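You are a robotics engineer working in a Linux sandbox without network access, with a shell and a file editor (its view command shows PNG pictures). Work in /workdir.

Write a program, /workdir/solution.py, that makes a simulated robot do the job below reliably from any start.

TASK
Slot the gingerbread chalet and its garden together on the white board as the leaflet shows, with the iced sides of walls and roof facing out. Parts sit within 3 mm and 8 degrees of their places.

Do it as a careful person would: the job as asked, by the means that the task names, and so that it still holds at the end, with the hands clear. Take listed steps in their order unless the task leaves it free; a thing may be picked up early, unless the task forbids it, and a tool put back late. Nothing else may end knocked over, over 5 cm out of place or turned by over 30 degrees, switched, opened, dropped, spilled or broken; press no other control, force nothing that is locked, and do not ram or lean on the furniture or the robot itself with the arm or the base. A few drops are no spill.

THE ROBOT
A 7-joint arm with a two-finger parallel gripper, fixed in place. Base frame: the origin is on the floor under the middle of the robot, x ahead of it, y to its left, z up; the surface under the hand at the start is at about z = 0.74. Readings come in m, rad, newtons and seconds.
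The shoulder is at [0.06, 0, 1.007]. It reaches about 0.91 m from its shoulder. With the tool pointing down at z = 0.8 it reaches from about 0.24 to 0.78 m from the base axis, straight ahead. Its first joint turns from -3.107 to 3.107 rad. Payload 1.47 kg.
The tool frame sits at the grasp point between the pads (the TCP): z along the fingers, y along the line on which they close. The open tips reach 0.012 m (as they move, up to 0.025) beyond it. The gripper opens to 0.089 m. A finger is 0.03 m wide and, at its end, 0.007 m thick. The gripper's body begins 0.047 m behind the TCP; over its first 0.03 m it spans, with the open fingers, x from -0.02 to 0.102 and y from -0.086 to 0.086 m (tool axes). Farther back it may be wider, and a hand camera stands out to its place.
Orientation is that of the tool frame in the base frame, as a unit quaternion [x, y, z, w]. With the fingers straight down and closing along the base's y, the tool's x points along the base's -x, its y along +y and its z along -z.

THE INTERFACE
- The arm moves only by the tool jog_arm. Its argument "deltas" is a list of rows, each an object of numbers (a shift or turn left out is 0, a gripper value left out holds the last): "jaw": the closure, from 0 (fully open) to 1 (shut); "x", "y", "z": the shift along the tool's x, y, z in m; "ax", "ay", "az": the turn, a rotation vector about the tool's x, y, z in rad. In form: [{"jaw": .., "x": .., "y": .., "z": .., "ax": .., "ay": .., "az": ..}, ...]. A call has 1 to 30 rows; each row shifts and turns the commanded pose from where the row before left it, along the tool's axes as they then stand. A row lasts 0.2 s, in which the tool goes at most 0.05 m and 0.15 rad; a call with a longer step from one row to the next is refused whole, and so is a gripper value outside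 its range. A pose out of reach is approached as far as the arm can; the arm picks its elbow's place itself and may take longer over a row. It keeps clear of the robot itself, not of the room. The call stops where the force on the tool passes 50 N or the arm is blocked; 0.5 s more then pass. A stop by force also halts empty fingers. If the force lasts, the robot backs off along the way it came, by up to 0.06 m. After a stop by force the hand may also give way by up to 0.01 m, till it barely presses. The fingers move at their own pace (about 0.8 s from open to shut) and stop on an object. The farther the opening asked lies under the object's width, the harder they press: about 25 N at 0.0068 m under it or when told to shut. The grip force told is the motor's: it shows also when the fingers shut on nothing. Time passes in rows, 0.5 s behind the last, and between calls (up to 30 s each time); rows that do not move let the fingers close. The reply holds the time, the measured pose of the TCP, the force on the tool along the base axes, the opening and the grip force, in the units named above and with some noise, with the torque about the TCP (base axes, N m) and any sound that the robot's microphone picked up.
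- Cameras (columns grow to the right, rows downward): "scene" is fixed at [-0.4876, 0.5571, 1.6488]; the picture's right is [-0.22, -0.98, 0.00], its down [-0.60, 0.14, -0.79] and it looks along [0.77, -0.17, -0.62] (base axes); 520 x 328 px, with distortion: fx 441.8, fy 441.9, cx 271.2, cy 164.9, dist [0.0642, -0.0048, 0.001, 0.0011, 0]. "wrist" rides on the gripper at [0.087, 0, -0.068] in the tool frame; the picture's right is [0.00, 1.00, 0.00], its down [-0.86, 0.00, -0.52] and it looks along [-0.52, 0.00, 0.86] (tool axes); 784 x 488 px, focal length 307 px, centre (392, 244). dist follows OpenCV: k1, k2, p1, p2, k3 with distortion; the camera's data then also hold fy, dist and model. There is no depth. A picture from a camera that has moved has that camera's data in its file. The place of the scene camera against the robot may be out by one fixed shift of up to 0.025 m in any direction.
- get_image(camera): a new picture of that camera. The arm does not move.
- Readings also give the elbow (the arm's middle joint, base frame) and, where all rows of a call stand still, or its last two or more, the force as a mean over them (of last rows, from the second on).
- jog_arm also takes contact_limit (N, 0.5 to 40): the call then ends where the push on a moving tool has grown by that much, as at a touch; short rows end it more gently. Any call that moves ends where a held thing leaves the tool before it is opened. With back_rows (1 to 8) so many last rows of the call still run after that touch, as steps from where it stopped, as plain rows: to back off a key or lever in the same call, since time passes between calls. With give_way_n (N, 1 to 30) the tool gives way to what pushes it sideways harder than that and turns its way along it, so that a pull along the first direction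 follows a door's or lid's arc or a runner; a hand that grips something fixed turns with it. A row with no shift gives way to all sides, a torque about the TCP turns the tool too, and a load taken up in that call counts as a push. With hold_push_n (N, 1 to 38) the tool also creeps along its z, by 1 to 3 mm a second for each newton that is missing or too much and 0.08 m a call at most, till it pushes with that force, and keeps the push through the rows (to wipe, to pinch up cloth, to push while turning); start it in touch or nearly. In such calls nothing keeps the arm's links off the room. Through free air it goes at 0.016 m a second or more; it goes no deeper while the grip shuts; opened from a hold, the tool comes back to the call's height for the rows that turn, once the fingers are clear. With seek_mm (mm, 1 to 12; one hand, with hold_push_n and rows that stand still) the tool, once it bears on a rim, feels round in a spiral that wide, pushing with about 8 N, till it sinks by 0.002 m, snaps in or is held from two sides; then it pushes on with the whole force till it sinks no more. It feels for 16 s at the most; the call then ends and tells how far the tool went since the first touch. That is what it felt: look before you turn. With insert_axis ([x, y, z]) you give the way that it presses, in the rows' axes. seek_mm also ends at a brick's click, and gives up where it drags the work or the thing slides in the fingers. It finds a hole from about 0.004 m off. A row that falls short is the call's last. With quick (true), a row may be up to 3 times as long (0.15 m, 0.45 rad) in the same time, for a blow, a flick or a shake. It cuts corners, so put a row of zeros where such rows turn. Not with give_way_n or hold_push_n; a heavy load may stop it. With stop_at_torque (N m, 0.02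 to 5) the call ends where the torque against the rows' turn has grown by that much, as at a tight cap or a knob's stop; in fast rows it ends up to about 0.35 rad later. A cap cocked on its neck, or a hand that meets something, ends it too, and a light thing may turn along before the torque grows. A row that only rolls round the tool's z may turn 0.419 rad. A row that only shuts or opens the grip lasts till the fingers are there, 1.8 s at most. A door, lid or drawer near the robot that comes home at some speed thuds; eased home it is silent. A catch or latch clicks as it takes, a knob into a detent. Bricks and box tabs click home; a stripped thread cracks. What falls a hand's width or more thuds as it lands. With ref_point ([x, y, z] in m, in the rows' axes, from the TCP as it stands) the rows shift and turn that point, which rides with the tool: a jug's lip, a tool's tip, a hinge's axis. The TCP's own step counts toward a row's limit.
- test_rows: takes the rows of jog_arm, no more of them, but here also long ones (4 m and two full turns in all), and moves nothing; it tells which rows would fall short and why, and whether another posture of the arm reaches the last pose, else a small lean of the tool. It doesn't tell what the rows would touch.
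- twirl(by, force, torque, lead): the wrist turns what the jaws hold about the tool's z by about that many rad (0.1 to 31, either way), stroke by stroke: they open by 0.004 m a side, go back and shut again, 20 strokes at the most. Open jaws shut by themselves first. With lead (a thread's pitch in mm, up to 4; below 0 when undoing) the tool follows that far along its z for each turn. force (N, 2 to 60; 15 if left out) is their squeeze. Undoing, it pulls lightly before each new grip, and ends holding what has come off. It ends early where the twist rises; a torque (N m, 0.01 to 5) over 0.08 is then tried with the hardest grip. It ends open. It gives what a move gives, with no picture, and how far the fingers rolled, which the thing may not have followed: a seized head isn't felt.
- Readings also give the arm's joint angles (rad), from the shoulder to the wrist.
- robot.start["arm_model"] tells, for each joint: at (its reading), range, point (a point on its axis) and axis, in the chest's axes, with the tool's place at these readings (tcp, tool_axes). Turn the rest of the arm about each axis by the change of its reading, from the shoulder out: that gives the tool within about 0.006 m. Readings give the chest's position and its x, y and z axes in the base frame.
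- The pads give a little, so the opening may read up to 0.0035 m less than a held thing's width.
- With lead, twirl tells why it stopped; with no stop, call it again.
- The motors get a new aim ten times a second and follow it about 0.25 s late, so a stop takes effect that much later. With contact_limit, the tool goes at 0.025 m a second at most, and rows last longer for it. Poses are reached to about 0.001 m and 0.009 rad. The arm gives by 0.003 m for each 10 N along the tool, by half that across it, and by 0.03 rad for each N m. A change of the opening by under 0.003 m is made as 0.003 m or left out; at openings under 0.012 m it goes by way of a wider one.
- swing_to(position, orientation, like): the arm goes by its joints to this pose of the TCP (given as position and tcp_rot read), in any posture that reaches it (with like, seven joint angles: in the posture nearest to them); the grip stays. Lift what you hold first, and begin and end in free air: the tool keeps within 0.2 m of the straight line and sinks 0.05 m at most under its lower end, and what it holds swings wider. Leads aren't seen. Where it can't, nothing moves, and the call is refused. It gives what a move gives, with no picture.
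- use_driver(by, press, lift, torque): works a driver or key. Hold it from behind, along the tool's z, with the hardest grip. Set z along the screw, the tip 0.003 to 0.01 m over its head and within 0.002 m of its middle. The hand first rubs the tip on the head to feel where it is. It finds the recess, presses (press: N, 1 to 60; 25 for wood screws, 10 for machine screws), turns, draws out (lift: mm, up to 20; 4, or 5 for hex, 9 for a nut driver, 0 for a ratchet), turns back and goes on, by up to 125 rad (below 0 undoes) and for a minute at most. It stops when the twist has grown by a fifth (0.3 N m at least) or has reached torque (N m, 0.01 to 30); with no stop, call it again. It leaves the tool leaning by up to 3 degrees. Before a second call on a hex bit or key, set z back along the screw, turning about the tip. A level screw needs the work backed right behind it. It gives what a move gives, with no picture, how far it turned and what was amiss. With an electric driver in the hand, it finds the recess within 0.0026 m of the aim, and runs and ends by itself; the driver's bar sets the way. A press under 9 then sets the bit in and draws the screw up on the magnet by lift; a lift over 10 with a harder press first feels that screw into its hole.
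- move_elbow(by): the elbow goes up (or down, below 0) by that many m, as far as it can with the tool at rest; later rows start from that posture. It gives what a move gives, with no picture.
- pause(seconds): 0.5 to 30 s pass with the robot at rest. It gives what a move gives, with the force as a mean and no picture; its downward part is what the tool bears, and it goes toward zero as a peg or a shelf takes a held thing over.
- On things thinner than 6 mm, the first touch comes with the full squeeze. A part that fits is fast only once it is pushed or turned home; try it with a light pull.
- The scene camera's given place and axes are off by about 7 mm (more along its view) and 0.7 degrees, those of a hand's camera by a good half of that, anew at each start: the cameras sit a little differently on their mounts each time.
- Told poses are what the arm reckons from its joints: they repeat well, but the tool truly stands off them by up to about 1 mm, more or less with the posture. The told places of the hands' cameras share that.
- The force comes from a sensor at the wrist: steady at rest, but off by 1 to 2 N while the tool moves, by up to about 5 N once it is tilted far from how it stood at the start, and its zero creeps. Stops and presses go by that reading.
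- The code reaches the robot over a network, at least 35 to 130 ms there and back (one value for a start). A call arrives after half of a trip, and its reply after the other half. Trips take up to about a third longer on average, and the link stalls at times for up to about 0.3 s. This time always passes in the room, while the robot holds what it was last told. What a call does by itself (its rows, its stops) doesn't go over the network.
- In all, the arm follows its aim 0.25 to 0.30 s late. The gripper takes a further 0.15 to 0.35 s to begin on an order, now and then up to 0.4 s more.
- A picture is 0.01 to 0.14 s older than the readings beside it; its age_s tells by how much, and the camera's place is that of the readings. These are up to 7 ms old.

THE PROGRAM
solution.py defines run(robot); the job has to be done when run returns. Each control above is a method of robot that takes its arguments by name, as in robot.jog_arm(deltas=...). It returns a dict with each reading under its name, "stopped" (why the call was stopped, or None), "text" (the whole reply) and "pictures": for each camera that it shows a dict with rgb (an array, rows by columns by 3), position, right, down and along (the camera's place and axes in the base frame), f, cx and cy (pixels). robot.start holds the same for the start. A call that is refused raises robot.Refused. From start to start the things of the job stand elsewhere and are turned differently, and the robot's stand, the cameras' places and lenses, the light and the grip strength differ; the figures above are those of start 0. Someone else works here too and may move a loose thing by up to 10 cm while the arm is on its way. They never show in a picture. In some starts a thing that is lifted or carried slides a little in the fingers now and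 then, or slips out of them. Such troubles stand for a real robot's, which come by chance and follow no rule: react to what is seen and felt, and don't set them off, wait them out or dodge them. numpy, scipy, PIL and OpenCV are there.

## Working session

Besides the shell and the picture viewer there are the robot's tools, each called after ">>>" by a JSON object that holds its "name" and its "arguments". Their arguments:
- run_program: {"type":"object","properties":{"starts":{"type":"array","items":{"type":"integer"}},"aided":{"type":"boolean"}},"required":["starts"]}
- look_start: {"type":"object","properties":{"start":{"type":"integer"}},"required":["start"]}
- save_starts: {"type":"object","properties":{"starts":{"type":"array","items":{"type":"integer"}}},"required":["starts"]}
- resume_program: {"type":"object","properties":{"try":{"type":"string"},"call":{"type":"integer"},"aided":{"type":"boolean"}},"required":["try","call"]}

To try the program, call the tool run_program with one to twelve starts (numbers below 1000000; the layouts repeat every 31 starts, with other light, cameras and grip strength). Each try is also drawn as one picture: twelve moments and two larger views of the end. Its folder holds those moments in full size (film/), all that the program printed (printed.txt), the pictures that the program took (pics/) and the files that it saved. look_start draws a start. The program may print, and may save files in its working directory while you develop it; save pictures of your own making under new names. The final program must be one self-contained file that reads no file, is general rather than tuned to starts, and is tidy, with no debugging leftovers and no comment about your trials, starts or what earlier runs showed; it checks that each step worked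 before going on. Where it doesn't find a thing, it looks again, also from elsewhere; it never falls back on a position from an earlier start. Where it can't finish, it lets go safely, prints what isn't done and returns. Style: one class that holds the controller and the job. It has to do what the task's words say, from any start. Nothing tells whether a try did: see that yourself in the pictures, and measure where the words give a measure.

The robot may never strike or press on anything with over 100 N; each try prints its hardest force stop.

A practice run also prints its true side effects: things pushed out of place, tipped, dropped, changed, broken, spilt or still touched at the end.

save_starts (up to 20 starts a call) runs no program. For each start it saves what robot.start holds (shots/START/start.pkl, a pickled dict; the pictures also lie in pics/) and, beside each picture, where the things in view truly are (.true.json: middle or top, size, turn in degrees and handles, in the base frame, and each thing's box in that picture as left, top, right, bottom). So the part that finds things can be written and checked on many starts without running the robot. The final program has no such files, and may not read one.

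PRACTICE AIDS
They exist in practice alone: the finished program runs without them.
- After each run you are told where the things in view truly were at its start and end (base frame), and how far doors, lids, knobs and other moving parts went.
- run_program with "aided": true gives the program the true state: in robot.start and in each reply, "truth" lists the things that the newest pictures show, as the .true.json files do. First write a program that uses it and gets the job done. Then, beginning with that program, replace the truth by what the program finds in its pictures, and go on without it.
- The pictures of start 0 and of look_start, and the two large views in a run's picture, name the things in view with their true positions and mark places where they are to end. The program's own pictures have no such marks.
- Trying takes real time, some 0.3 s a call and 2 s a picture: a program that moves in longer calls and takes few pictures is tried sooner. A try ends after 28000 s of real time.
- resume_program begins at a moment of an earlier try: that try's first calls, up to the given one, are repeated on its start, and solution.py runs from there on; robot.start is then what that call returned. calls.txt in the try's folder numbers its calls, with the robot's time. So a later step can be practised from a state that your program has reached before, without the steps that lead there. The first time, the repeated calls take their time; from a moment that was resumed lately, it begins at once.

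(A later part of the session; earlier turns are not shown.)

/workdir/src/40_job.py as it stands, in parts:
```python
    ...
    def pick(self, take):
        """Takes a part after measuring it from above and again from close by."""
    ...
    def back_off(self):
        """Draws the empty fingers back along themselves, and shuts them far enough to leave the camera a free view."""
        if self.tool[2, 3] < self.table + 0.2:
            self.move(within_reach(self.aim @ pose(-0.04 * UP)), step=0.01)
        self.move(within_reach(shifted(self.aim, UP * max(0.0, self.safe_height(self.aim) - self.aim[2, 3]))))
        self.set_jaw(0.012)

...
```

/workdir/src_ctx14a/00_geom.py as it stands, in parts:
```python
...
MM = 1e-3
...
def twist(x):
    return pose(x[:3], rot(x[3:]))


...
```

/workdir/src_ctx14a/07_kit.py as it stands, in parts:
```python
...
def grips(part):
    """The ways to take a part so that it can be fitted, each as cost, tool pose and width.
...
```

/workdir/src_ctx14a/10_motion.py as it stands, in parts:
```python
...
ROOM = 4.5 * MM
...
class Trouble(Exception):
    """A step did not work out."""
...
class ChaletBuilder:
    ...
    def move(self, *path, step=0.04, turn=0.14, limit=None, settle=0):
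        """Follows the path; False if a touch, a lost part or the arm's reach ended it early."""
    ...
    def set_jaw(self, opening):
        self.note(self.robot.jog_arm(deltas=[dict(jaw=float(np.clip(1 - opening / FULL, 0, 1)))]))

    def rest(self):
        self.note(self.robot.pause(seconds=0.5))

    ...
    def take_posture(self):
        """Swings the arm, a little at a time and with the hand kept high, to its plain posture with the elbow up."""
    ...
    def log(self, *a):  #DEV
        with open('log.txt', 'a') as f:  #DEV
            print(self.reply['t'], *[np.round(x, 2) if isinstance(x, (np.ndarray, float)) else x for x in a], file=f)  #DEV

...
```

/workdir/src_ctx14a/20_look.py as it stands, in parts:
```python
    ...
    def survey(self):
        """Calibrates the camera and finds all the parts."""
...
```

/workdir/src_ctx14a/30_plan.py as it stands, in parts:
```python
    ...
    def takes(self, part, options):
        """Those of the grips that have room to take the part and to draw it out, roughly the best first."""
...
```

```bash
cd /workdir && cat src/20_look.py
```

```text
    # ------------------------------------------------------------------ seeing

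    @staticmethod
    def told_camera(picture):
        u, _, v = np.linalg.svd(np.c_[picture["right"], picture["down"], picture["along"]])
        return pose(picture["position"], u @ v)

    def look(self):
        reply = self.robot.get_image(camera="wrist")
        self.truth = reply.get('truth')  #DEV
        picture = reply["pictures"]["wrist"]
        self.note_tool(self.told_camera(picture) @ inv(self.mount))
        view = make_view(picture, self.tool @ self.mount @ self.mount_error, self.tool, self.opening)
        if self.white is None:
            self.white = white_of(view)
        self.shots = getattr(self, 'shots', 0) + 1  #DEV
        __import__('pickle').dump(dict(rgb=view.rgb, f=view.f, cx=view.centre[0], cy=view.centre[1], camera=view.camera, tool=self.tool, opening=self.opening, white=self.white, truth=self.truth, things=[(t.kind, t.pose, t is self.held, t.base and t.base.kind) for t in self.things]), open(f'view{self.shots:03d}.pkl', 'wb'))  #DEV
        self.log('view', self.shots)  #DEV
        return read_colours(view, self.white)

    def look_at(self, point, distance, turn, tilt):
        """A view of the point from that far; tilt 0 keeps the tool upright, more tilt looks further outward."""
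        while True:
            R = downward(azimuth(point) + turn) @ rot(0, tilt, 0)
            goal = within_reach(pose(point - distance * R @ self.mount[:3, 2] - R @ self.mount[:3, 3], R))
            if tilt < 0.15 or cramp(goal) < 0.3:
                break
            tilt -= 0.1
        self.mind_posture()
        self.travel(goal, roughly=True)
        return self.look()

    def close_views(self, point):
        """Views of a place from all four sides, as far as the arm gets there."""
        return [self.look_at(point, 0.27, turn, tilt)
                for turn, tilt in ((PI / 2, 0.05), (PI, 0.0), (PI, 1.0), (1.5 * PI, 0.05))]

    def group(self, thing):
        """The thing with all that is slotted together with it; the rack or board comes last."""
        root = thing.base or thing
        return [t for t in self.things if t.base is root] + [root]

    def lost_house(self):
        """The board and what is built on it, as long as they are missing."""
        return next((group for group in self.missing if group[-1] is self.board), [])

    def wanted(self):
        """The missing groups; no part is looked for while the house is missing."""
        return [self.lost_house()] if self.lost_house() else list(self.missing)

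    def shift(self, things, change):
        for thing in things:
            thing.pose = change @ thing.pose

    def board_sightings(self):
        """Rough places of the board, from the fixed camera and then from a sweep of the wrist camera."""
        for az in (None, -1.0, -0.3, 0.4, 1.1, 1.8):
            if az is None:
                picture = self.robot.get_image(camera="scene")["pictures"]["scene"]
                view = make_view(picture, self.told_camera(picture))
            else:
                view = self.look_at(polar(az, 0.45, self.table), 0.45, PI, 0.45)
            for score, frame in detect([resting("board")], [read_colours(view, white_of(view))],
                                       polar(0, 0, self.table), 0.75, [], 4, 0.01)[:2]:
                if score > LEAST_MERIT["board"]:
                    yield np.r_[frame[:2, 3], self.table]

    def find_board(self):
        """Looks at the board from above and tells its front from its back by the slots."""
        layout = [resting("board")]
        for place in self.board_sightings():
            for distance, turn in ((0.30, PI), (0.36, PI / 2)):
                self.white = None
                view = self.look_at(place, distance, turn, 0.2)
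                for score, frame in detect(layout, [view], place, 0.15, [], 3, 0.01)[:1]:
                    ways = [frame @ layout[0].pose @ pose(R=rot(0, 0, yaw)) for yaw in (0, PI)]
                    self.log('board', score, [round(slot_darkness(M, view), 2) for M in ways])  #DEV
                    if score > LEAST_MERIT["board"]:
                        self.board = thing_of("board", max(ways, key=lambda M: slot_darkness(M, view)))
                        self.things = [self.board]
                        return view
        raise Trouble("the board is not in sight")

    def calibrate(self, views):
        """Finds how the camera really sits on the hand from the views that show the board."""
        sightings = []
        for view in views:
            fit = fit_edges([self.board], self.board.pose, [view], [0.012] * 3 + [0.02] * 3,
                            [0.02, 0.014, 0.007, 0.003, MM])
            fit = fit_edges(moved([self.board], fit.change), fit.frame, [view], [0.02] * 3 + [0.05] * 3, [MM, MM])
            fit.seen = inv(view.camera) @ fit.frame
            if fit.count > 120 and fit.support > 0.6:
                sightings.append((view.camera, fit))
        if len(sightings) < 4:
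            raise Trouble("too few views show the board")
        error, board, misfit = hand_eye(sightings, self.board.pose)
        self.log('calibrated', untwist(error) * 1000, misfit)  #DEV
        if np.median(misfit) > 2.5:
            raise Trouble("the views of the board disagree")
        self.mount_error = self.mount_error @ error
        for view in views:
            view.camera = view.camera @ error
        self.board.pose = board
        self.table = board[2, 3] - 16.5 * MM

    def survey(self):
        """Calibrates the camera and finds all the parts."""
        views = [self.find_board()]
        centre = self.board.pose[:3, 3]
        az = azimuth(centre)
        for point, distance, turn, tilt in ((centre, 0.24, 1.5 * PI, 0.0),
                                            (polar(az - 0.4, 0.52, self.table), 0.38, 1.5 * PI, 0.45),
                                            (polar(az - 0.75, 0.50, self.table), 0.38, PI, 0.55),
                                            (centre, 0.24, PI / 2, 0.45),
                                            (polar(az + 0.35, 0.52, self.table), 0.38, PI / 2, 0.45),
                                            (polar(az + 0.65, 0.48, self.table), 0.38, PI, 0.55),
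                                            (polar(az - 0.1, 0.60, self.table), 0.38, PI, 0.7)):
            views.append(self.look_at(point, distance, turn, tilt))
        self.calibrate(views)
        self.missing = [new_group(kind) for kind in KIT]
        self.search(views, centre, 0.65, first=True)
        self.sweep()
        self.read_icing(self.things, views)
        self.surveyed = True
        for t in self.things: self.log(t.kind, middle(t), self.versus(t))  #DEV

    def candidates(self, group, views, centre, radius):
        """Where the views suggest that a missing group is: (merit, its things), the best first."""
        kind, found = group[-1].kind, []
        rise = 3 * MM if kind in SMALL else 0.0
        keep = 4 if len(group) > 1 else 14 if radius > 0.2 else 6
        for layout in layouts(group):
            for score, frame in detect(layout, views, np.r_[centre[:2], self.table + rise], radius, self.things,
                                       keep, 1.5 * MM + 1.5 * rise):
                things = moved(layout, frame)
                if not any(t.kind == kind and norm(middle(t) - middle(things[-1])) < 0.028 for t in self.things):
                    found.append((score / LEAST_MERIT[kind], things))
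        return sorted(found, key=lambda entry: -entry[0])

    def adopt(self, group, things):
        """Counts a missing group as found where these things were seen."""
        self.shift(group, things[-1].pose @ inv(group[-1].pose))
        self.things += group
        self.missing = without(self.missing, [group])

    def free_slots(self, kind):
        """The racks, each with its slots in which a part of this kind could be stood."""
        for rack in (t for t in self.things if t.kind == ("fir_rack" if kind in FIRS else "wall_rack")):
            slots = PARKING if kind in SMALL else [seat(*at) for part, *at in RACKS[rack.kind] if part == kind]
            yield rack, [s for s in slots if all(norm(t.seat[:3, 3] - s[:3, 3]) > 0.03 for t in self.group(rack)[:-1])]

    def find_part(self, part, views, place, radius):
        """How sure the views are of a missing part near a place, and the part there; it may have slid into a slot."""
        bases = [*self.free_slots(part.kind), (self.board, self.open_seats(part.kind))] if self.surveyed else []
        slots = [(base, s @ pose([along * MM, 0, 0])) for base, seats in bases for s in seats
                 for along in (range(-20, 21, 4) if part.kind in SMALL and base is not self.board else [0])
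                 if norm(level(apply(base.pose, s[:3, 3]) - place)) < radius + 0.03]
        score, things = detect_loose(part.kind, views, place, radius, self.things, [base.pose @ s for base, s in slots])
        part.base, part.seat = None, None
        if score > 1:
            part.face_down = part.kind == "plank" and not icing_on(things[0], 1, views, self.things)[1]
            self.log('  face down', part.face_down, getattr(icing_on, 'last', 0))  #DEV
            for base, s in slots:
                off = inv(base.pose @ s) @ things[0].pose
                if base is not self.board and norm(off[:3, 3]) < 3 * MM and off[2, 2] > 0.99:
                    part.base, part.seat = base, s @ off
                elif norm(off[:3, 3]) < 2.2 * MM and off[2, 2] > 0.997 and not part.face_down:
                    part.base, part.seat = base, s
        return score, things

    def confirm(self, group, place, radius):
        """Looks closely about a place, and again at what shows there off the middle; True if the group is found."""
        root = group[-1]
        for last in (False, True):
            place = np.r_[place[:2], self.table]
            points = cloud(self.things + self.lost_house())
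            top = points[norm(level(points - place)) < 0.05, 2].max(initial=self.table)
            views = self.close_views(place + UP * max(0.02, top - self.table - 0.04))
            if root.kind in HANDLING:
                score, things = self.find_part(root, views, place, radius)
            else:
                score, things = (self.candidates(group, views, place, radius) + [(0.0, None)])[0]
            self.log('  confirm', root.kind, score, things and middle(things[-1]), things and things[-1].pose[2, :3], things and self.versus(things[-1]), root.base and root.base.kind)  #DEV
            centred = last or score < 0.4 or norm(level(middle(things[-1]) - place)) < 0.04
            if score > 1 and (centred or root.kind not in SMALL):
                self.adopt(group, things)
                self.read_icing([root], views)
                return True
            if centred:
                return False
            place, radius = middle(things[-1]), 0.04

    def search(self, views, centre, radius, first=False):
        """Searches the views for the missing things; all but clear first sightings of big things get a closer look."""
        for group in self.wanted():
            kind, tried = group[-1].kind, []
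            for score, things in self.candidates(group, views, centre, radius):
                place = middle(things[-1])
                if score < 0.35 or len(tried) >= (3 if first else 1):
                    break
                if any(norm(place - other) < 0.04 for other in tried):
                    continue
                self.log('search', kind, score, place)  #DEV
                tried.append(place)
                if first and score > 1.25 and kind not in SMALL:
                    self.adopt(group, things)
                    break
                if self.confirm(group, place, 0.06):
                    break

    def sweep(self):
        """Looks over the whole table, piece by piece, and then all round the house, as long as something is missing."""
        az = azimuth(self.board.pose[:3, 3])
        for offset, (radius, tilt) in itertools.product((-0.4, 0.1, -0.9, 0.6, 1.1, -1.4), ((0.7, 0.9), (0.36, 0.3))):
            if self.missing:
                point = polar(np.clip(az + offset, -1.7, 1.7), radius, self.table)
                self.search([self.look_at(point, 0.33, PI + side, tilt) for side in (-0.4, 0.4)], point, 0.3)
        for x, y in ((0, -0.07), (0.1, 0.025), (0, 0.12), (-0.1, 0.025)):
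            for group in self.wanted():
                self.confirm(group, apply(self.board.pose, [x, y, 0]), 0.12)

    def read_icing(self, parts, views):
        """Turns each wall and gable in the rack, as it is known, so that its iced face is on its -y side."""
        unread = [t for t in parts if t.kind in ICED and t.base is not self.board]
        for aside in (None, 0.09, -0.09):
            if aside is not None and unread:
                rack = (unread[0].base or unread[0]).pose
                turn = (np.arctan2(rack[1, 1], rack[0, 1]) - azimuth(rack[:3, 3]) - PI / 2) % PI + PI / 2
                views = [self.look_at(apply(rack, [aside, 0, 0.02]), 0.3, turn, -0.15)]
            for part in list(unread):
                side = iced_side(part, views, without(self.things, [part]))
                self.log('icing', part.kind, side, [(icing_on(part, s, views, without(self.things, [part]))[0], round(float(getattr(icing_on, 'last', 0)), 1)) for s in (-1, 1)])  #DEV
                if side:
                    part.pose = part.pose @ pose(R=rot(0, 0, PI * (side > 0)))
                    unread = without(unread, [part])

    def track(self, thing, views):
        """Refines where a thing is, with its group; False if the views don't show it near there.

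        In the hand's shadow colours fade, and edges alone have to do.  The house has play in its slots,
        so where it does not fit as one with the board, the board alone decides."""
        group = self.group(thing)
        root = group[-1]
        kind, frame = root.kind, pose(middle(root), rot(0, 0, np.arctan2(root.pose[1, 0], root.pose[0, 0])))
        rise = 0.2 * MM if kind in SMALL else 0.7 * MM
        attempts = [(group, 5 * MM, 0.08), ([root], 5 * MM, 0.15)] if root is self.board else []
        for fitted, reach, margin in attempts + [(group, 5 * MM, 0.0), (group, 14 * MM, 0.1)]:
            others = without(self.things, fitted)
            fit = fit_edges(fitted, frame, views, [reach / 2, reach / 2, rise, 0.003, 0.003, 6 * reach],
                            [reach, reach / 2, 2 * MM, MM], others)
            fit.support, fit.crosswise = fit.support + root.faintness, fit.crosswise + root.faintness
            if kind not in HANDLING:
                there = fit.count > 60 and fit.support > 0.58 + margin
            else:
                shown = [discounting(view, others) for view in views]
                coloured = merit(moved(group, fit.change), shown, others, fit) > 0.4 * LEAST_MERIT[kind]
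                there = fit.support > (0.6 if coloured else 0.73) + margin
            self.log('track', kind, untwist(inv(frame) @ fit.frame) * 1000, fit.count, fit.crosswise, fit.support, there and ends_agree(kind, fit))  #DEV
            if there and ends_agree(kind, fit):
                self.shift(group, fit.change)
                return True
        return False

    def relocate(self, thing):
        """Counts a thing that is no longer where it was as missing and looks for it."""
        group = self.group(thing)
        self.things = without(self.things, group)
        group = next((lost for lost in self.missing if lost[-1] is group[-1]), group)
        self.missing = without(self.missing, [group]) + [group]
        if not self.confirm(group, middle(group[-1]), 0.15):
            self.sweep()
        if self.lost_house():
            raise Lost("board")

    def reconsider(self, thing):
        """Looks for a thing that did not show; if it was there all along, less is asked of its edges from then on."""
        root = thing.base or thing
        place = middle(root)
        self.relocate(thing)
        if not self.missing and norm(middle(root) - place) < 3 * MM:
            root.faintness = min(root.faintness + 0.07, 0.2)

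    def measure_grip(self, view, first, touched):
        """Refines how the held part sits in the fingers: it may have slid down, or turned where it touched something.

        A flat part shows only edge on, where a turn looks like a slide; no turn is looked for then."""
        part, others = self.held, without(self.things, [self.held])
        hanging = rot(0, np.arctan2(-self.tool[2, 0], -self.tool[2, 2]), 0)
        frame = self.tool @ pose(UP * (tip_length(self.opening) - 0.008), hanging)
        roll = 0.04 if part.kind == "toadstool" else 0.006
        pitch = 0.04 if part.kind in SMALL and touched else 0.004 if part.kind in FIRS else 0.015
        turns = (0, -0.1, 0.1) if touched and part.kind not in ICED + FIRS else (0,)

        def fit(z, turn, spread):
            start = frame @ twist([0, 0, z, 0, turn, 0])
            model = thing_of(part.kind, start @ inv(frame) @ self.tool @ self.grip)
            found = fit_edges([model], start, [view], spread, [2 * MM, MM, MM], others)
            slide = np.abs(untwist(inv(frame) @ found.frame)) @ [20, 0, 10, 0, 0, 0]
            found.pose, found.score, found.slide = found.change @ model.pose, found.support + found.crosswise, slide
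            return found

        best = fit(0, 0, [0.6 * MM, 0.7 * MM, 0.4 * MM, roll, pitch, 0.008] if first
                   else [0.2 * MM, 0.3 * MM, MM, roll, pitch, 0.004])
        self.log('grip', untwist(inv(frame) @ best.frame) * 1000, best.count, best.support, best.crosswise, best.swell * 1000)  #DEV
        if best.score < 1.55:
            loosely = [0.6 * MM, 0.7 * MM, 3 * MM, roll, 0.05 if len(turns) > 1 else pitch, 0.008]
            slid = max((fit(z * MM, turn, loosely) for z in range(-8, 21, 4) for turn in turns),
                       key=lambda f: f.score - f.slide)
            self.log('  slid?', untwist(inv(frame) @ slid.frame) * 1000, slid.support, slid.crosswise, slid.swell * 1000, slid.score - slid.slide > best.score + 0.2)  #DEV
            if slid.score - slid.slide > best.score + 0.2:
                best = slid
        if not ends_agree(part.kind, best):
            raise Trouble(f"the {part.kind} is not held as it should be")
        part.pose, self.grip = best.pose, inv(self.tool) @ best.pose

    def measure_seat(self, view, kind, base, place):
        """Where a seat of the board or rack is, going by the parts that carry a part of this kind."""
        if not self.track(base, [view]):
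            raise Astray(base)
        frame = base.pose @ place
        carriers = [t for t in self.things if t.base is base and t.kind == HANDLING[kind].carrier
                    and norm(t.pose[:3, 3] - frame[:3, 3]) < 0.11]
        if not carriers:
            return frame
        fit = fit_edges(carriers, frame, [view], [0.5 * MM] * 3 + [0.004] * 3, [1.5 * MM, MM],
                        without(self.things, carriers))
        self.log('anchor', untwist(inv(frame) @ fit.frame) * 1000, fit.count, fit.support)  #DEV
        return fit.frame

    def sits(self, part, frame, views, support, allowance):
        """Whether the views show a part down in its seat at this frame, and not high or cocked on its pegs."""
        way, others = HANDLING[part.kind], without(self.things, [part])

        def fit_from(M):
            return fit_edges([thing_of(part.kind, M)], M, views, [MM, MM, 2 * MM, 0.03, 0.03, 0.015],
                             [3 * MM, 2 * MM, MM], others)

        fits = [fit_from(lifted(frame, height)) for height in np.arange(0, max(way.guided, way.short) + 5 * MM, 3 * MM)]
        fit = max(fits, key=lambda f: f.support - 10 * abs((inv(frame) @ f.frame)[2, 3]))
        if part.kind == "plank":
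            cocked = fit_from(frame @ twist([0, 0, 5 * MM, np.copysign(COCKED, frame[2, 1]), 0, 0]))
            self.log('  cocked?', fit.support + fit.crosswise, cocked.support + cocked.crosswise)  #DEV
            fit = max((fit, cocked), key=lambda f: f.support + f.crosswise)
        self.log('  misfit', part.kind, untwist(inv(frame) @ fit.frame) * 1000, fit.count, [round(float(f.support), 2) for f in fits], self.versus(thing_of(part.kind, frame)))  #DEV
        off = untwist(inv(frame) @ fit.frame)
        return (fit.support > support and ends_agree(part.kind, fit)
                and off[2] < allowance and norm(off[3:5]) < allowance / 0.045)
```

```bash
cd /workdir && cat e24.py; cat t83.py; ls runs | tail -20; cat runs/054_start*/printed.txt | cut -c1-220 | head -70
```

```text
def run(robot):
    b=ChaletBuilder(robot);b.take_posture();b.set_jaw(.012);b.survey()
    def trial(part,width):
        asks=dict(chimney=(20.6,20.4,20.2,20.0,19.8,19.6),red_fir=(5.5,5.3,5.1,4.9,4.7),beam=(17.1,16.8,16.5))[part.kind]
        for a in asks:
            out=[]
            for k in range(7):
                b.set_jaw(a*MM);out.append(b.squeeze);o=b.opening;b.set_jaw(width+2*ROOM+(k%3)*.004)
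                if out[-1]>7: break
            print(part.kind,a,round(o*1000,1),out)
            if out[-1]>7: break
        raise Trouble('')
    b.clasp=trial
    for kind in ('chimney','red_fir','beam'):
        part=[t for t in b.things if t.kind==kind][0];take=next(b.takes(part,grips(part)),None)
        try: take and b.pick(take)
        except Trouble as e: b.back_off()
import glob,re,collections,numpy as np,sys
def picks(pat):
    R=[]
    for f in sorted(glob.glob(pat)):
        cur=None
        for l in open(f):
            w=l.split()
            if len(w)<3: continue
            if w[1] in('PLAN','STOPOVER','TURNOVER','DRAG'):
                cur=None
                if w[1]=='PLAN': cur=[f.split('/')[-2],w[0],w[2],[]];R.append(cur)
            if w[1]=='clasp' and cur: cur[3].append((float(w[2]),float(w[3])))
    return [r for r in R if r[3]]
if __name__=='__main__':
  R=picks(sys.argv[1] if len(sys.argv)>1 else '/workdir/runs/0[345]*/log.txt');np.set_printoptions(precision=1,suppress=True,linewidth=200)
  for k in ('wall','gable','plank','beam','chimney','red_fir','white_fir','toadstool'):
    S=[r[3] for r in R if r[2]==k]
    if not S: continue
    f0=np.array([s[0][1] for s in S]);mx=np.array([max(x[1] for x in s) for s in S])
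    print(k,len(S),'first',np.percentile(f0,[5,25,50,75,95]),'tries',np.percentile([len(s) for s in S],[50,90,100]),'>7:',(mx>7).sum(),'first>7:',(f0>7).sum(),'top',np.sort(mx)[-5:],'final',np.percentile([s[-1][1] for s in S],[5,50,95]))
    A=collections.defaultdict(list)
    for s in S:
        for o,F in s:
            A[round(o*2.5)/2.5].append(F)
            if F>7: break
    print('    ',' '.join(f'{o}:{len(v)}x{np.median(v):.1f}' for o,v in sorted(A.items()) if len(v)>2))
050_start335
051_start360
051_start361
051_start362
051_start363
051_start364
051_start365
051_start366
051_start367
051_start368
051_start369
051_start370
051_start371
052_start364
053_start366
054_start360
054_start365
054_start370
054_start371
x335
chimney 20.6 20.8 [0.1, 0.1, 0.0, 0.0, 0.1, 0.0, 0.1]
chimney 20.4 20.5 [0.1, 0.0, 0.0, 0.1, 0.0, 0.0, 1.1]
chimney 20.2 20.8 [0.9, 0.3, 1.9, 0.7, 0.6, 1.3, 0.2]
chimney 20.0 20.5 [2.3, 0.6, 2.4, 0.7, 1.9, 1.3, 2.1]
chimney 19.8 20.5 [2.7, 1.2, 2.1, 2.5, 0.7, 2.0, 2.7]
chimney 19.6 20.5 [2.6, 2.6, 2.7, 2.7, 2.9, 3.3, 2.6]
red_fir 5.5 6.5 [0.2, 0.0, 3.1, 0.1, 0.1, 0.1, 0.0]
red_fir 5.3 5.9 [2.7, 0.1, 0.0, 0.0, 4.4, 0.1, 0.1]
red_fir 5.1 5.6 [4.4, 0.1, 5.0, 0.7, 5.1, 0.3, 4.9]
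red_fir 4.9 5.6 [5.2, 5.5, 5.8, 5.4, 5.4, 5.4, 5.5]
red_fir 4.7 5.6 [5.7, 5.5, 5.3, 5.9, 5.5, 5.6, 5.4]
beam 17.1 18.0 [2.5, 2.3, 2.6, 2.4, 2.6, 2.6, 2.4]
beam 16.8 18.0 [2.6, 2.6, 2.4, 2.5, 2.3, 2.8, 2.7]
beam 16.5 18.0 [5.7, 11.3]
chimney 20.6 20.8 [0.0, 0.0, 0.1, 0.1, 0.1, 0.0, 0.1]
chimney 20.4 20.8 [0.0, 0.0, 0.1, 0.1, 0.0, 0.0, 0.1]
chimney 20.2 20.5 [1.4, 0.3, 0.4, 2.0, 0.4, 0.3, 1.8]
chimney 20.0 20.8 [0.8, 1.5, 0.3, 1.6, 0.8, 2.0, 0.7]
chimney 19.8 20.5 [2.0, 2.8, 0.9, 1.8, 3.2, 0.5, 1.1]
chimney 19.6 20.5 [2.8, 2.9, 2.3, 2.4, 2.5, 2.9, 2.7]
red_fir 5.5 5.9 [0.0, 3.5, 0.1, 0.1, 0.0, 0.1, 2.7]
red_fir 5.3 5.9 [0.7, 0.1, 0.1, 4.1, 0.1, 0.0, 0.0]
red_fir 5.1 5.9 [4.2, 0.3, 5.2, 0.8, 4.6, 0.3, 5.1]
red_fir 4.9 5.9 [5.6, 5.5, 5.5, 5.5, 5.8, 5.0, 5.9]
red_fir 4.7 5.9 [5.4, 4.7, 6.0, 5.7, 5.0, 5.4, 5.1]
beam 17.1 18.2 [2.8, 2.1, 2.9, 3.1, 2.9, 3.2, 2.8]
beam 16.8 18.2 [3.5, 3.1, 3.3, 2.8, 3.7, 3.2, 5.1]
beam 16.5 18.2 [5.7, 5.8, 5.5, 6.0, 6.4, 6.9, 6.0]
chimney 20.6 20.7 [0.0, 0.1, 0.1, 0.0, 0.1, 0.0, 0.1]
chimney 20.4 20.7 [0.2, 0.1, 0.2, 0.1, 0.0, 0.1, 0.1]
chimney 20.2 20.4 [2.0, 0.3, 0.2, 1.4, 0.8, 0.6, 1.6]
chimney 20.0 20.7 [0.5, 2.4, 0.4, 2.3, 0.5, 1.9, 0.8]
chimney 19.8 20.4 [2.3, 2.5, 1.2, 2.7, 2.8, 1.1, 2.1]
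chimney 19.6 20.4 [2.3, 2.4, 2.4, 2.4, 2.8, 3.1, 2.9]
red_fir 5.5 6.0 [0.0, 3.3, 0.0, 0.0, 0.0, 0.0, 2.8]
red_fir 5.3 6.0 [0.3, 0.0, 0.0, 4.0, 0.4, 0.1, 0.0]
red_fir 5.1 6.0 [4.3, 0.4, 5.2, 0.3, 4.9, 0.4, 4.5]
red_fir 4.9 6.0 [5.4, 5.3, 5.4, 5.6, 5.4, 5.8, 5.4]
red_fir 4.7 6.0 [5.7, 5.4, 5.6, 5.9, 5.5, 4.8, 5.3]
beam 17.1 18.0 [2.3, 2.3, 2.7, 2.8, 2.6, 2.8, 2.8]
beam 16.8 18.0 [3.6, 3.0, 10.6]
chimney 20.6 20.6 [0.5, 0.1, 0.1, 0.1, 0.0, 0.1, 0.0]
chimney 20.4 20.6 [1.3, 0.5, 0.5, 1.2, 0.7, 0.0, 1.5]
chimney 20.2 20.6 [0.7, 1.7, 1.0, 2.4, 0.1, 1.8, 0.3]
chimney 20.0 20.6 [1.0, 1.2, 1.5, 0.6, 2.1, 0.7, 2.4]
chimney 19.8 20.3 [2.4, 2.2, 2.7, 2.8, 3.1, 2.7, 2.7]
chimney 19.6 20.3 [2.8, 2.7, 3.0, 3.0, 2.8, 2.8, 2.9]
red_fir 5.5 5.9 [3.6, 0.0, 0.1, 0.1, 0.1, 3.1, 0.3]
red_fir 5.3 5.9 [0.0, 0.0, 4.1, 0.2, 0.1, 0.0, 4.1]
red_fir 5.1 5.9 [0.0, 5.1, 0.5, 4.9, 0.1, 5.0, 0.0]
red_fir 4.9 5.9 [4.9, 5.5, 5.4, 5.3, 5.6, 5.4, 5.1]
red_fir 4.7 5.9 [4.9, 5.4, 5.6, 5.2, 5.1, 5.7, 5.4]
beam 17.1 17.8 [1.9, 2.2, 2.6, 2.7, 3.5, 3.0, 2.8]
beam 16.8 17.8 [2.6, 2.8, 3.1, 3.2, 2.8, 2.7, 3.2]
beam 16.5 17.8 [6.1, 10.3]
```

```bash
cd /workdir && cat > t84.py <<'EOF'
import glob,re,sys
for f in sorted(glob.glob('/workdir/runs/0[345]*/log.txt')):
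    cur=None;out=[]
    for l in open(f):
        w=l.split()
        if len(w)<3: continue
        if w[1] in('PLAN','STOPOVER','TURNOVER','DRAG'):
            cur=None
            if w[1]=='PLAN' and w[2]==sys.argv[1]: cur=[' '.join(w[3:]),[]];out.append(cur)
        if w[1]=='clasp' and cur: cur[1].append((float(w[2]),float(w[3])))
    for c in out:
        if c[1]: print(f.split('/')[-2],c[0][:70],c[1][:6],len(c[1]))
EOF
python3 t84.py chimney | cut -c1-210
```

```text
030_start126 0.0 0.0 [-0. -0. 0.04 -3.14 0. -0. ] board [(28.1, 1.2), (20.5, 2.6)] 2
030_start127 8.23 0.0 [ 0.01 0. 0.04 0. -2.62 -0. ] wall_rack [(20.0, 10.5), (20.3, 2.3)] 2
030_start127 0.0 0.0 [ 0. 0. 0.04 -3.14 0. -0. ] board [(20.3, 2.2)] 1
030_start128 8.29 0.0 [ 0.01 0. 0.04 -0. -2.62 0. ] wall_rack [(20.5, 2.8)] 1
030_start128 0.0 0.0 [-0. 0. 0.04 -2.22 -2.22 -0. ] board [(20.5, 2.2)] 1
030_start132 0.0 0.0 [ 0. 0. 0.04 -2.22 2.22 0. ] wall_rack [(21.6, 1.8), (20.4, 2.2)] 2
030_start132 0.0 0.0 [ 0. -0. 0.04 -2.22 -2.22 -0. ] board [(19.6, 17.1), (20.4, 2.3)] 2
030_start133 0.46 0.0 [-0.01 0. 0.04 3.14 -0. -0. ] wall_rack [(20.8, 0.0), (23.1, 1.5), (20.0, 8.0), (20.3, 1.9), (20.3, 3.7)] 5
030_start133 0.0 0.0 [ 0. -0. 0.04 -3.14 0. -0. ] board [(26.0, 1.7), (20.3, 2.0)] 2
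030_start142 0.14 0.0 [ 0. 0. 0.04 -2.22 2.22 -0. ] board [(27.6, 1.4), (20.0, 0.4), (20.0, 1.3), (19.6, 2.6)] 4
030_start142 7.91 0.0 [ 0.01 0. 0.04 -0. -2.62 -0. ] wall_rack [(20.0, 1.7), (20.0, 1.3), (20.0, 1.6), (20.0, 2.2)] 4
030_start142 0.0 0.0 [-0. 0. 0.04 2.22 2.22 -0. ] board [(20.4, 1.9), (20.4, 2.3)] 2
030_start149 7.91 0.0 [ 0.01 -0. 0.04 0. -2.62 -0. ] wall_rack [(19.7, 1.1), (19.7, 0.1), (19.7, 1.8), (19.7, 2.5)] 4
030_start149 0.0 0.0 [-0. -0. 0.04 -3.14 0. -0. ] board [(20.4, 2.1)] 1
030_start154 0.37 0.0 [ 0. -0. 0.04 3.14 -0. 0. ] board [(27.9, 0.8), (20.4, 2.2)] 2
031_start155 0.3 0.0 [ 0. 0. 0.04 3.14 -0. 0. ] board [(20.0, 0.6), (20.0, 2.3)] 2
031_start156 0.0 0.0 [ 0. 0. 0.04 -2.22 2.22 -0. ] board [(19.6, 18.1), (19.2, 0.0), (19.2, 0.1), (19.2, 0.1), (19.2, 0.1), (18.5, 0.5)] 11
031_start160 7.9 0.0 [ 0.01 -0. 0.04 -0. -2.62 0. ] wall_rack [(18.4, 23.1), (19.4, 1.9), (20.2, 0.9), (19.4, 2.3)] 4
031_start160 0.0 0.0 [-0. 0. 0.04 2.22 2.22 0. ] board [(25.2, 1.6), (20.2, 1.0), (19.4, 1.4), (19.4, 2.3)] 4
031_start161 1.87 0.0 [0. 0. 0.04 2.13 2.13 0.19] board [(26.0, 1.3), (20.4, 2.6)] 2
031_start162 8.23 0.0 [ 0.01 0. 0.04 -0. -2.62 -0. ] wall_rack [(20.5, 3.3)] 1
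031_start162 0.0 0.0 [-0. 0. 0.04 -3.14 0. 0. ] board [(20.5, 2.8)] 1
031_start165 1.02 0.0 [ 0. -0. 0.04 -2.22 -2.22 0. ] board [(20.0, 10.3), (20.0, 1.0), (20.0, 0.8), (19.6, 1.8), (19.6, 2.7)] 5
031_start166 0.01 0.0 [ 0. 0. 0.04 -2.22 -2.22 -0. ] board [(19.6, 15.0), (19.3, 0.6), (19.6, 0.1), (19.6, 0.0), (19.3, 1.1), (19.3, 0.9)] 7
031_start167 1.94 0.0 [-0. 0. 0.04 -3.13 0. -0.27] board [(28.4, 0.2), (20.0, 1.2), (19.7, 2.3)] 3
031_start168 0.0 0.0 [-0. 0. 0.04 -2.22 -2.22 -0. ] board [(19.7, 17.4), (19.7, 0.0), (19.7, 0.1), (19.7, 0.1), (18.7, 0.0), (18.7, 0.1)] 11
031_start169 0.13 0.0 [ 0. -0. 0.04 2.22 -2.22 -0. ] board [(20.4, 3.1)] 1
031_start170 0.13 0.0 [ 0. -0. 0.04 2.22 2.22 -0. ] board [(20.1, 10.8), (20.1, 0.8), (20.1, 0.2), (19.6, 1.3), (19.6, 0.7), (19.6, 2.1)] 6
031_start171 1.26 0.0 [ 0. 0. 0.04 3.13 -0. 0.27] wall_rack [(19.6, 13.9), (19.6, 0.1), (19.6, 0.0), (19.6, 0.0), (19.3, 0.8), (19.3, 0.6)] 8
031_start171 0.0 0.0 [ 0. -0. 0.04 -3.14 0. -0. ] board [(27.2, 1.0), (19.3, 0.1), (19.3, 0.0), (18.7, 1.9), (19.3, 0.4), (18.7, 2.1)] 6
038_start149 7.91 0.0 [ 0.01 0. 0.04 -0. -2.62 0. ] wall_rack [(24.5, 0.0), (19.7, 0.4), (19.7, 0.7), (19.0, 1.8), (19.0, 2.3)] 5
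038_start149 0.0 0.0 [ 0. 0. 0.04 -3.14 0. -0. ] board [(20.4, 3.2)] 1
038_start154 0.37 0.0 [-0. 0. 0.04 3.14 -0. -0. ] board [(19.5, 16.2), (20.4, 2.2)] 2
038_start170 0.13 0.0 [ 0. 0. 0.04 -2.22 -2.22 -0. ] board [(26.9, 1.2), (20.1, 0.3), (19.6, 1.8), (19.6, 2.4)] 4
038_start201 0.13 0.0 [ 0. 0. 0.04 -2.22 -2.22 0. ] board [(19.2, 24.3), (20.4, 3.0)] 2
038_start206 0.0 0.0 [ 0. 0. 0.04 2.22 2.22 -0. ] wall_rack [(20.3, 3.0)] 1
038_start206 0.0 0.0 [-0. 0. 0.04 -2.22 -2.22 -0. ] board [(28.4, 0.0), (19.6, 0.8), (19.6, 0.4), (19.3, 1.8), (19.3, 2.1)] 5
038_start211 7.91 0.0 [ 0.01 -0. 0.04 0. -2.62 -0. ] wall_rack [(22.0, 0.1), (20.0, 0.0), (18.7, 0.0), (18.7, 0.1), (18.7, 0.0), (18.4, 1.2)] 9
038_start211 0.0 0.0 [-0. 0. 0.04 3.14 -0. -0. ] board [(20.3, 3.3)] 1
038_start211 7.91 0.0 [ 0.01 -0. 0.04 0. -2.62 0. ] wall_rack [(19.6, 0.1), (19.6, 0.1), (18.7, 0.0), (18.7, 0.1), (18.7, 0.0), (18.0, 0.5)] 9
038_start211 0.0 0.0 [ 0. 0. 0.04 -3.14 0. 0. ] board [(29.2, 0.2), (19.3, 0.1), (19.3, 0.1), (18.4, 0.4), (18.4, 0.5), (18.4, 0.0)] 9
039_start206 0.0 0.0 [ 0. 0. 0.04 -2.22 -2.22 0. ] wall_rack [(20.3, 3.0)] 1
039_start206 0.0 0.0 [ 0. -0. 0.04 3.14 -0. -0. ] board [(19.6, 16.6), (19.6, 0.8), (19.6, 1.0), (19.6, 0.2), (19.6, 1.0), (19.3, 2.4)] 6
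039_start211 7.9 0.0 [ 0.01 0. 0.04 0. -2.62 -0. ] wall_rack [(29.2, 0.2), (19.6, 0.2), (18.7, 0.1), (18.7, 0.1), (18.7, 0.0), (18.4, 1.1)] 8
039_start211 0.0 0.0 [ 0. 0. 0.04 -2.22 -2.22 0. ] board [(20.3, 2.5)] 1
039_start212 0.0 0.0 [0. 0. 0.04 2.22 2.22 0. ] wall_rack [(17.6, 21.1), (19.6, 0.0), (19.6, 0.0), (19.6, 0.0), (18.8, 0.2), (18.8, 0.3)] 9
039_start212 0.0 0.0 [ 0. 0. 0.04 3.14 -0. -0. ] board [(19.6, 15.1), (19.6, 0.1), (19.6, 0.0), (19.6, 0.1), (18.8, 1.2), (18.8, 0.3)] 10
039_start213 0.0 0.0 [ 0. 0. 0.04 3.14 -0. 0. ] wall_rack [(20.4, 2.3)] 1
039_start213 0.0 0.0 [-0. 0. 0.04 -3.14 0. -0. ] board [(20.4, 3.1)] 1
039_start214 0.02 0.0 [ 0. -0. 0.04 -3.14 0. 0. ] wall_rack [(20.0, 11.9), (19.6, 1.1), (20.0, 0.7), (19.6, 1.6), (19.6, 2.4)] 5
039_start214 0.0 0.0 [ 0. -0. 0.04 3.14 -0. -0. ] board [(20.0, 0.4), (20.0, 0.1), (19.6, 1.6), (19.6, 2.3)] 4
039_start215 0.09 0.0 [ 0. -0. 0.04 0. 3.14 0. ] board [(20.0, 8.3), (20.4, 2.2)] 2
039_start216 0.36 0.0 [-0. 0. 0.04 3.14 -0. 0. ] board [(20.9, 2.5)] 1
039_start217 0.08 0.0 [ 0. 0. 0.04 3.14 -0. -0. ] board [(28.8, 0.6), (20.0, 1.0), (20.0, 2.1)] 3
048_start335 7.9 0.0 [ 0.01 0. 0.04 0. -2.62 0. ] wall_rack [(19.5, 0.0), (19.5, 0.0), (19.2, 0.6), (19.2, 0.2), (19.2, 2.0)] 5
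048_start335 0.0 0.0 [-0. 0. 0.04 -3.14 0. 0. ] board [(20.3, 2.8)] 1
053_start366 9.19 0.0 [ 0.01 0. 0.04 -0. -2.62 0. ] wall_rack [(18.8, 24.2), (19.3, 0.0), (19.3, 0.1), (19.3, 0.0), (19.3, 0.1), (18.5, 0.5)] 24
053_start366 0.0 0.0 [-0. 0. 0.04 2.22 2.22 0. ] board [(20.4, 2.3)] 1
```

```bash
cd /workdir && python3 t83.py | cut -c1-230; python3 t84.py red_fir | awk -F'board|fir_rack' '{print $1 "|" $2}' | grep -E ', (1[0-9]|2[0-9]|[7-9])\.[0-9]\)' | cut -c1-200; python3 t84.py beam | grep -E ', (1[0-9]|2[0-9]|[7-9])\.[0-9]\)' | cut -c1-200;  python3 t84.py plank | grep -E ', (1[0-9]|2[0-9]|[7-9])\.[0-9]\)' | cut -c1-200; python3 t84.py toadstool | grep -E ', (1[0-9]|2[0-9]|[7-9])\.[0-9]\)' | cut -c1-200; python3 t84.py wall | grep -E ', (1[0-9]|2[0-9]|[7-9])\.[0-9]\)' | cut -c1-200; python3 t84.py gable | grep -E ', (1[0-9]|2[0-9]|[7-9])\.[0-9]\)' | cut -c1-200
```

```text
wall 70 first [0.3 1.2 1.7 2.2 3.2] tries [5. 6. 6.] >7: 1 first>7: 1 top [ 4.1  4.2  4.3  4.3 14.7] final [2.8 3.6 4.1]
     7.6:26x3.7 8.0:285x0.5
gable 70 first [1.3 1.5 1.7 1.9 2.2] tries [6. 6. 6.] >7: 0 first>7: 0 top [4.  4.  4.1 4.1 4.1] final [3.  3.5 4. ]
     7.6:25x3.5 8.0:366x0.6
plank 153 first [2.8 3.3 3.8 4.7 6. ] tries [1. 1. 4.] >7: 1 first>7: 1 top [ 6.2  6.3  6.4  6.7 23.3] final [2.8 3.8 5.9]
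     29.6:5x5.7 30.0:102x4.0 30.4:46x3.4
beam 43 first [4.6 4.9 5.2 5.6 7.3] tries [1. 1. 4.] >7: 3 first>7: 3 top [7.  7.  7.3 7.8 8.8] final [4.6 5.2 6.2]
     18.0:43x5.2
chimney 58 first [ 0.   1.1  2.4 10.4 21.4] tries [ 2.5  9.  24. ] >7: 18 first>7: 17 top [18.1 21.1 23.1 24.3 27.8] final [2.  2.3 3.2]
     18.0:8x1.6 18.4:10x0.9 18.8:12x0.1 19.2:15x1.4 19.6:27x1.8 20.0:22x1.5 20.4:23x2.6
red_fir 125 first [ 2.5  4.2  5.   5.6 27. ] tries [ 1.  2. 13.] >7: 13 first>7: 13 top [27.1 27.2 27.3 27.4 27.6] final [2.6 4.9 5.8]
     5.2:11x26.9 5.6:34x5.2 6.0:73x4.6 37.6:4x1.0 38.0:5x1.2 38.4:3x2.3
white_fir 102 first [4.1 4.6 5.1 5.4 5.8] tries [1. 1. 2.] >7: 1 first>7: 1 top [ 5.8  5.8  5.9  6.  27.3] final [4.1 5.1 5.8]
     5.6:29x5.1 6.0:72x5.1
toadstool 48 first [1.7 2.  2.3 2.7 3.1] tries [1. 2. 4.] >7: 0 first>7: 0 top [3.1 3.1 3.1 3.3 3.4] final [2.  2.4 3.1]
     24.8:6x2.2 25.2:48x2.3 25.6:3x2.7
030_start142 0.0 0.0 [0. 0. 0.05 0. 3.14 0. ] | [(5.2, 26.9), (5.6, 4.8)] 2
031_start171 0.0 0.0 [0. 0. 0.05 0. 3.14 0. ] | [(4.9, 26.8), (5.2, 4.9)] 2
032_start161 1.2 0.0 [ 0.01 0. 0.06 -0. -2.97 -0. ] | [(5.6, 27.0), (6.0, 4.8)] 2
033_start5 0.0 0.0 [-0. 0. 0.05 0. 3.14 0. ] | [(5.3, 27.2), (5.3, 5.3)] 2
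034_start5 0.0 0.0 [-0. 0. 0.05 0. 3.14 0. ] | [(5.3, 27.4), (5.3, 5.2)] 2
035_start10 0.0 0.0 [ 0. 0. 0.05 -3.14 0. -0. ] | [(5.1, 27.1), (5.1, 5.0)] 2
035_start10 0.0 0.0 [-0. 0. 0.05 -3.14 0. 0. ] | [(5.1, 26.9), (5.1, 5.1)] 2
035_start2 0.0 0.0 [ 0. 0. 0.05 -3.14 0. -0. ] | [(4.8, 23.2), (5.2, 4.0)] 2
035_start5 0.0 0.0 [-0. -0. 0.05 0. 3.14 0. ] | [(5.3, 27.3), (5.3, 4.8)] 2
035_start5 0.0 0.0 [-0. 0. 0.05 3.14 -0. 0. ] | [(5.3, 26.5), (5.3, 4.8)] 2
038_start154 0.0 0.0 [-0. 0. 0.05 3.14 -0. 0. ] | [(5.1, 27.1), (5.7, 4.4)] 2
039_start212 0.0 0.0 [-0. -0. 0.05 3.14 -0. 0. ] | [(5.2, 26.8), (5.2, 4.7)] 2
039_start217 0.0 0.0 [0. 0. 0.05 0. 3.14 0. ] | [(5.6, 27.6), (5.6, 5.5)] 2
030_start154 2.79 0.0 [-0. 0. 0.04 0. 2.79 -0. ] board [(18.0, 7.3), (18.0, 5.9)] 2
031_start160 1.81 0.0 [ 0. 0. 0.03 -3.14 0. -0. ] board [(18.0, 7.8), (18.0, 5.5)] 2
038_start154 2.78 0.0 [-0. 0. 0.04 0. 2.79 -0. ] board [(18.0, 7.0)] 1
039_start215 1.5 0.0 [ 0. 0. 0.03 -3.14 0. -0. ] board [(18.0, 7.0)] 1
053_start366 1.81 0.0 [ 0. 0. 0.03 -3.14 0. -0. ] board [(17.9, 8.7), (17.9, 8.8), (17.9, 8.3), (17.9, 3.6)] 4
030_start127 3.2 6.0 [ 0. -0. 0.03 -3.14 0. 0. ] board [(29.6, 9.6), (28.3, 23.3), (29.9, 1.9), (29.6, 2.1)] 4
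039_start215 0.12 0.0 [ 0. -0. 0.06 0. 3.14 0. ] board [(7.6, 14.7), (8.0, 0.6), (8.0, 0.0), (8.0, 0.0), (8.0, 3.0)] 5
```

```bash
cd /workdir && grep -n -A32 'PLAN chimney' runs/053_start366/log.txt | grep -v creep | head -5; awk '/PLAN chimney/{c++} c==1 && /clasp|PLAN|pick|TROUBLE/' runs/053_start366/log.txt | cut -c1-150 | head -40; grep -n 'chimney' src/00_geom.py
```

```text
754:1019.2 PLAN chimney 9.19 0.0 [ 0.01  0.    0.04 -0.   -2.62  0.  ] wall_rack
755-1033.8 view 98
756-1033.8 track chimney [ 0.93  0.28 -0.01 -0.03 -0.4  -4.28] 118 0.88 0.89 True
757-1033.8   pick err [ 0.4 -1.4 -0.8] tilt 86 yaw -104.0
758-1038.6 view 99
1019.2 PLAN chimney 9.19 0.0 [ 0.01  0.    0.04 -0.   -2.62  0.  ] wall_rack
1033.8   pick err [ 0.4 -1.4 -0.8] tilt 86 yaw -104.0
1038.6   pick err [ 0.5 -1.3 -0.9] tilt 86 yaw -104.0
1045.8 clasp 18.8 24.2 [0.3  1.5  0.82]
1048.2 clasp 19.3 0.0 [0.29 1.52 0.75]
1050.6 clasp 19.3 0.1 [0.27 1.5  0.75]
1053.0 clasp 19.3 0.0 [0.23 1.48 0.72]
1055.3 clasp 19.3 0.1 [0.25 1.47 0.69]
1057.5 clasp 18.5 0.5 [0.21 1.46 0.71]
1059.9 clasp 18.5 0.1 [0.2 1.5 0.7]
1062.5 clasp 18.5 1.4 [0.17 1.51 0.69]
1064.8 clasp 18.5 1.2 [0.2  1.52 0.71]
1067.2 clasp 18.5 1.8 [0.21 1.51 0.7 ]
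1069.6 clasp 17.1 23.3 [0.22 1.53 0.78]
1071.8 clasp 17.1 0.1 [0.28 1.38 0.63]
1074.1 clasp 17.1 0.0 [0.29 1.4  0.63]
1076.5 clasp 17.1 0.1 [0.31 1.38 0.61]
1078.9 clasp 16.8 1.6 [0.3  1.36 0.6 ]
1081.2 clasp 16.8 0.6 [0.3  1.35 0.6 ]
1083.6 clasp 16.8 1.7 [0.31 1.32 0.57]
1086.4 clasp 15.7 27.8 [0.34 1.34 0.61]
1088.6 clasp 16.0 1.0 [0.36 1.31 0.6 ]
1091.3 clasp 15.7 1.9 [0.39 1.29 0.57]
1093.7 clasp 16.0 1.1 [0.35 1.28 0.54]
1096.1 clasp 15.1 10.1 [0.35 1.27 0.59]
1098.7 clasp 15.7 0.0 [0.35 1.26 0.6 ]
1101.0 clasp 15.1 2.1 [0.31 1.26 0.58]
236:    chimney=shape([prism(rect(0, 0, 17.7, 17.7), 0, 24.7, GINGER), prism(rect(0, 0, 20.5, 20.5), 24.7, 28.1, WHITE),
```

```bash
cd /workdir && cat exp.sh && cat > e25.py <<'EOF'
def run(robot):
    b=ChaletBuilder(robot);b.take_posture();b.set_jaw(.012);b.survey()
    rng=np.random.default_rng(1)
    def trial(part,width):
        plans,dy,dyaw=dict(chimney=(((20.7,19.7),(19.7,),(20.7,19.4),(19.4,)),1.2,.12),red_fir=(((5.7,4.95),(4.95,),(5.7,4.7),(4.7,)),.9,.01),
            plank=(((30.4,28.7),(29.2,),(28.7,)),1.2,.05))[part.kind]
        home=b.aim.copy()
        for asks in plans:
            out=[]
            for k in range(8):
                s=(-1)**k
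                b.move(home@twist([0,s*dy*MM*rng.uniform(.2,1)*(.5 if part.kind!='red_fir' else 1),0,0,0,(-1)**(k//2)*dyaw*rng.uniform(0,.7)]),settle=1)
                r=[]
                for a in asks:
                    b.set_jaw(a*MM);r.append((round(b.opening*1000,1),b.squeeze))
                    if b.opening>width+2*MM: b.rest();r.append(('late',round(b.opening*1000,1),b.squeeze))
                    b.set_jaw(width+2*ROOM)
                out.append(r)
                if max(x[-1] for x in r)>12: break
            print(part.kind,asks,' '.join('/'.join(':'.join(map(str,x)) for x in r) for r in out))
            if max(x[-1] for x in r)>12 and part.kind!='red_fir': break
        raise Trouble('')
    b.clasp=trial
    for kind in ('chimney','red_fir','plank'):
        for part in [t for t in b.things if t.kind==kind]:
            take=next(b.takes(part,grips(part)),None)
            if take: break
        try: take and b.pick(take)
        except Trouble as e: b.back_off()
EOF
./exp.sh e25.py
```

```text
#!/bin/bash
cd /workdir; cat src/*.py $1 > solution.py; python3 -c "import ast;ast.parse(open('solution.py').read())"
```

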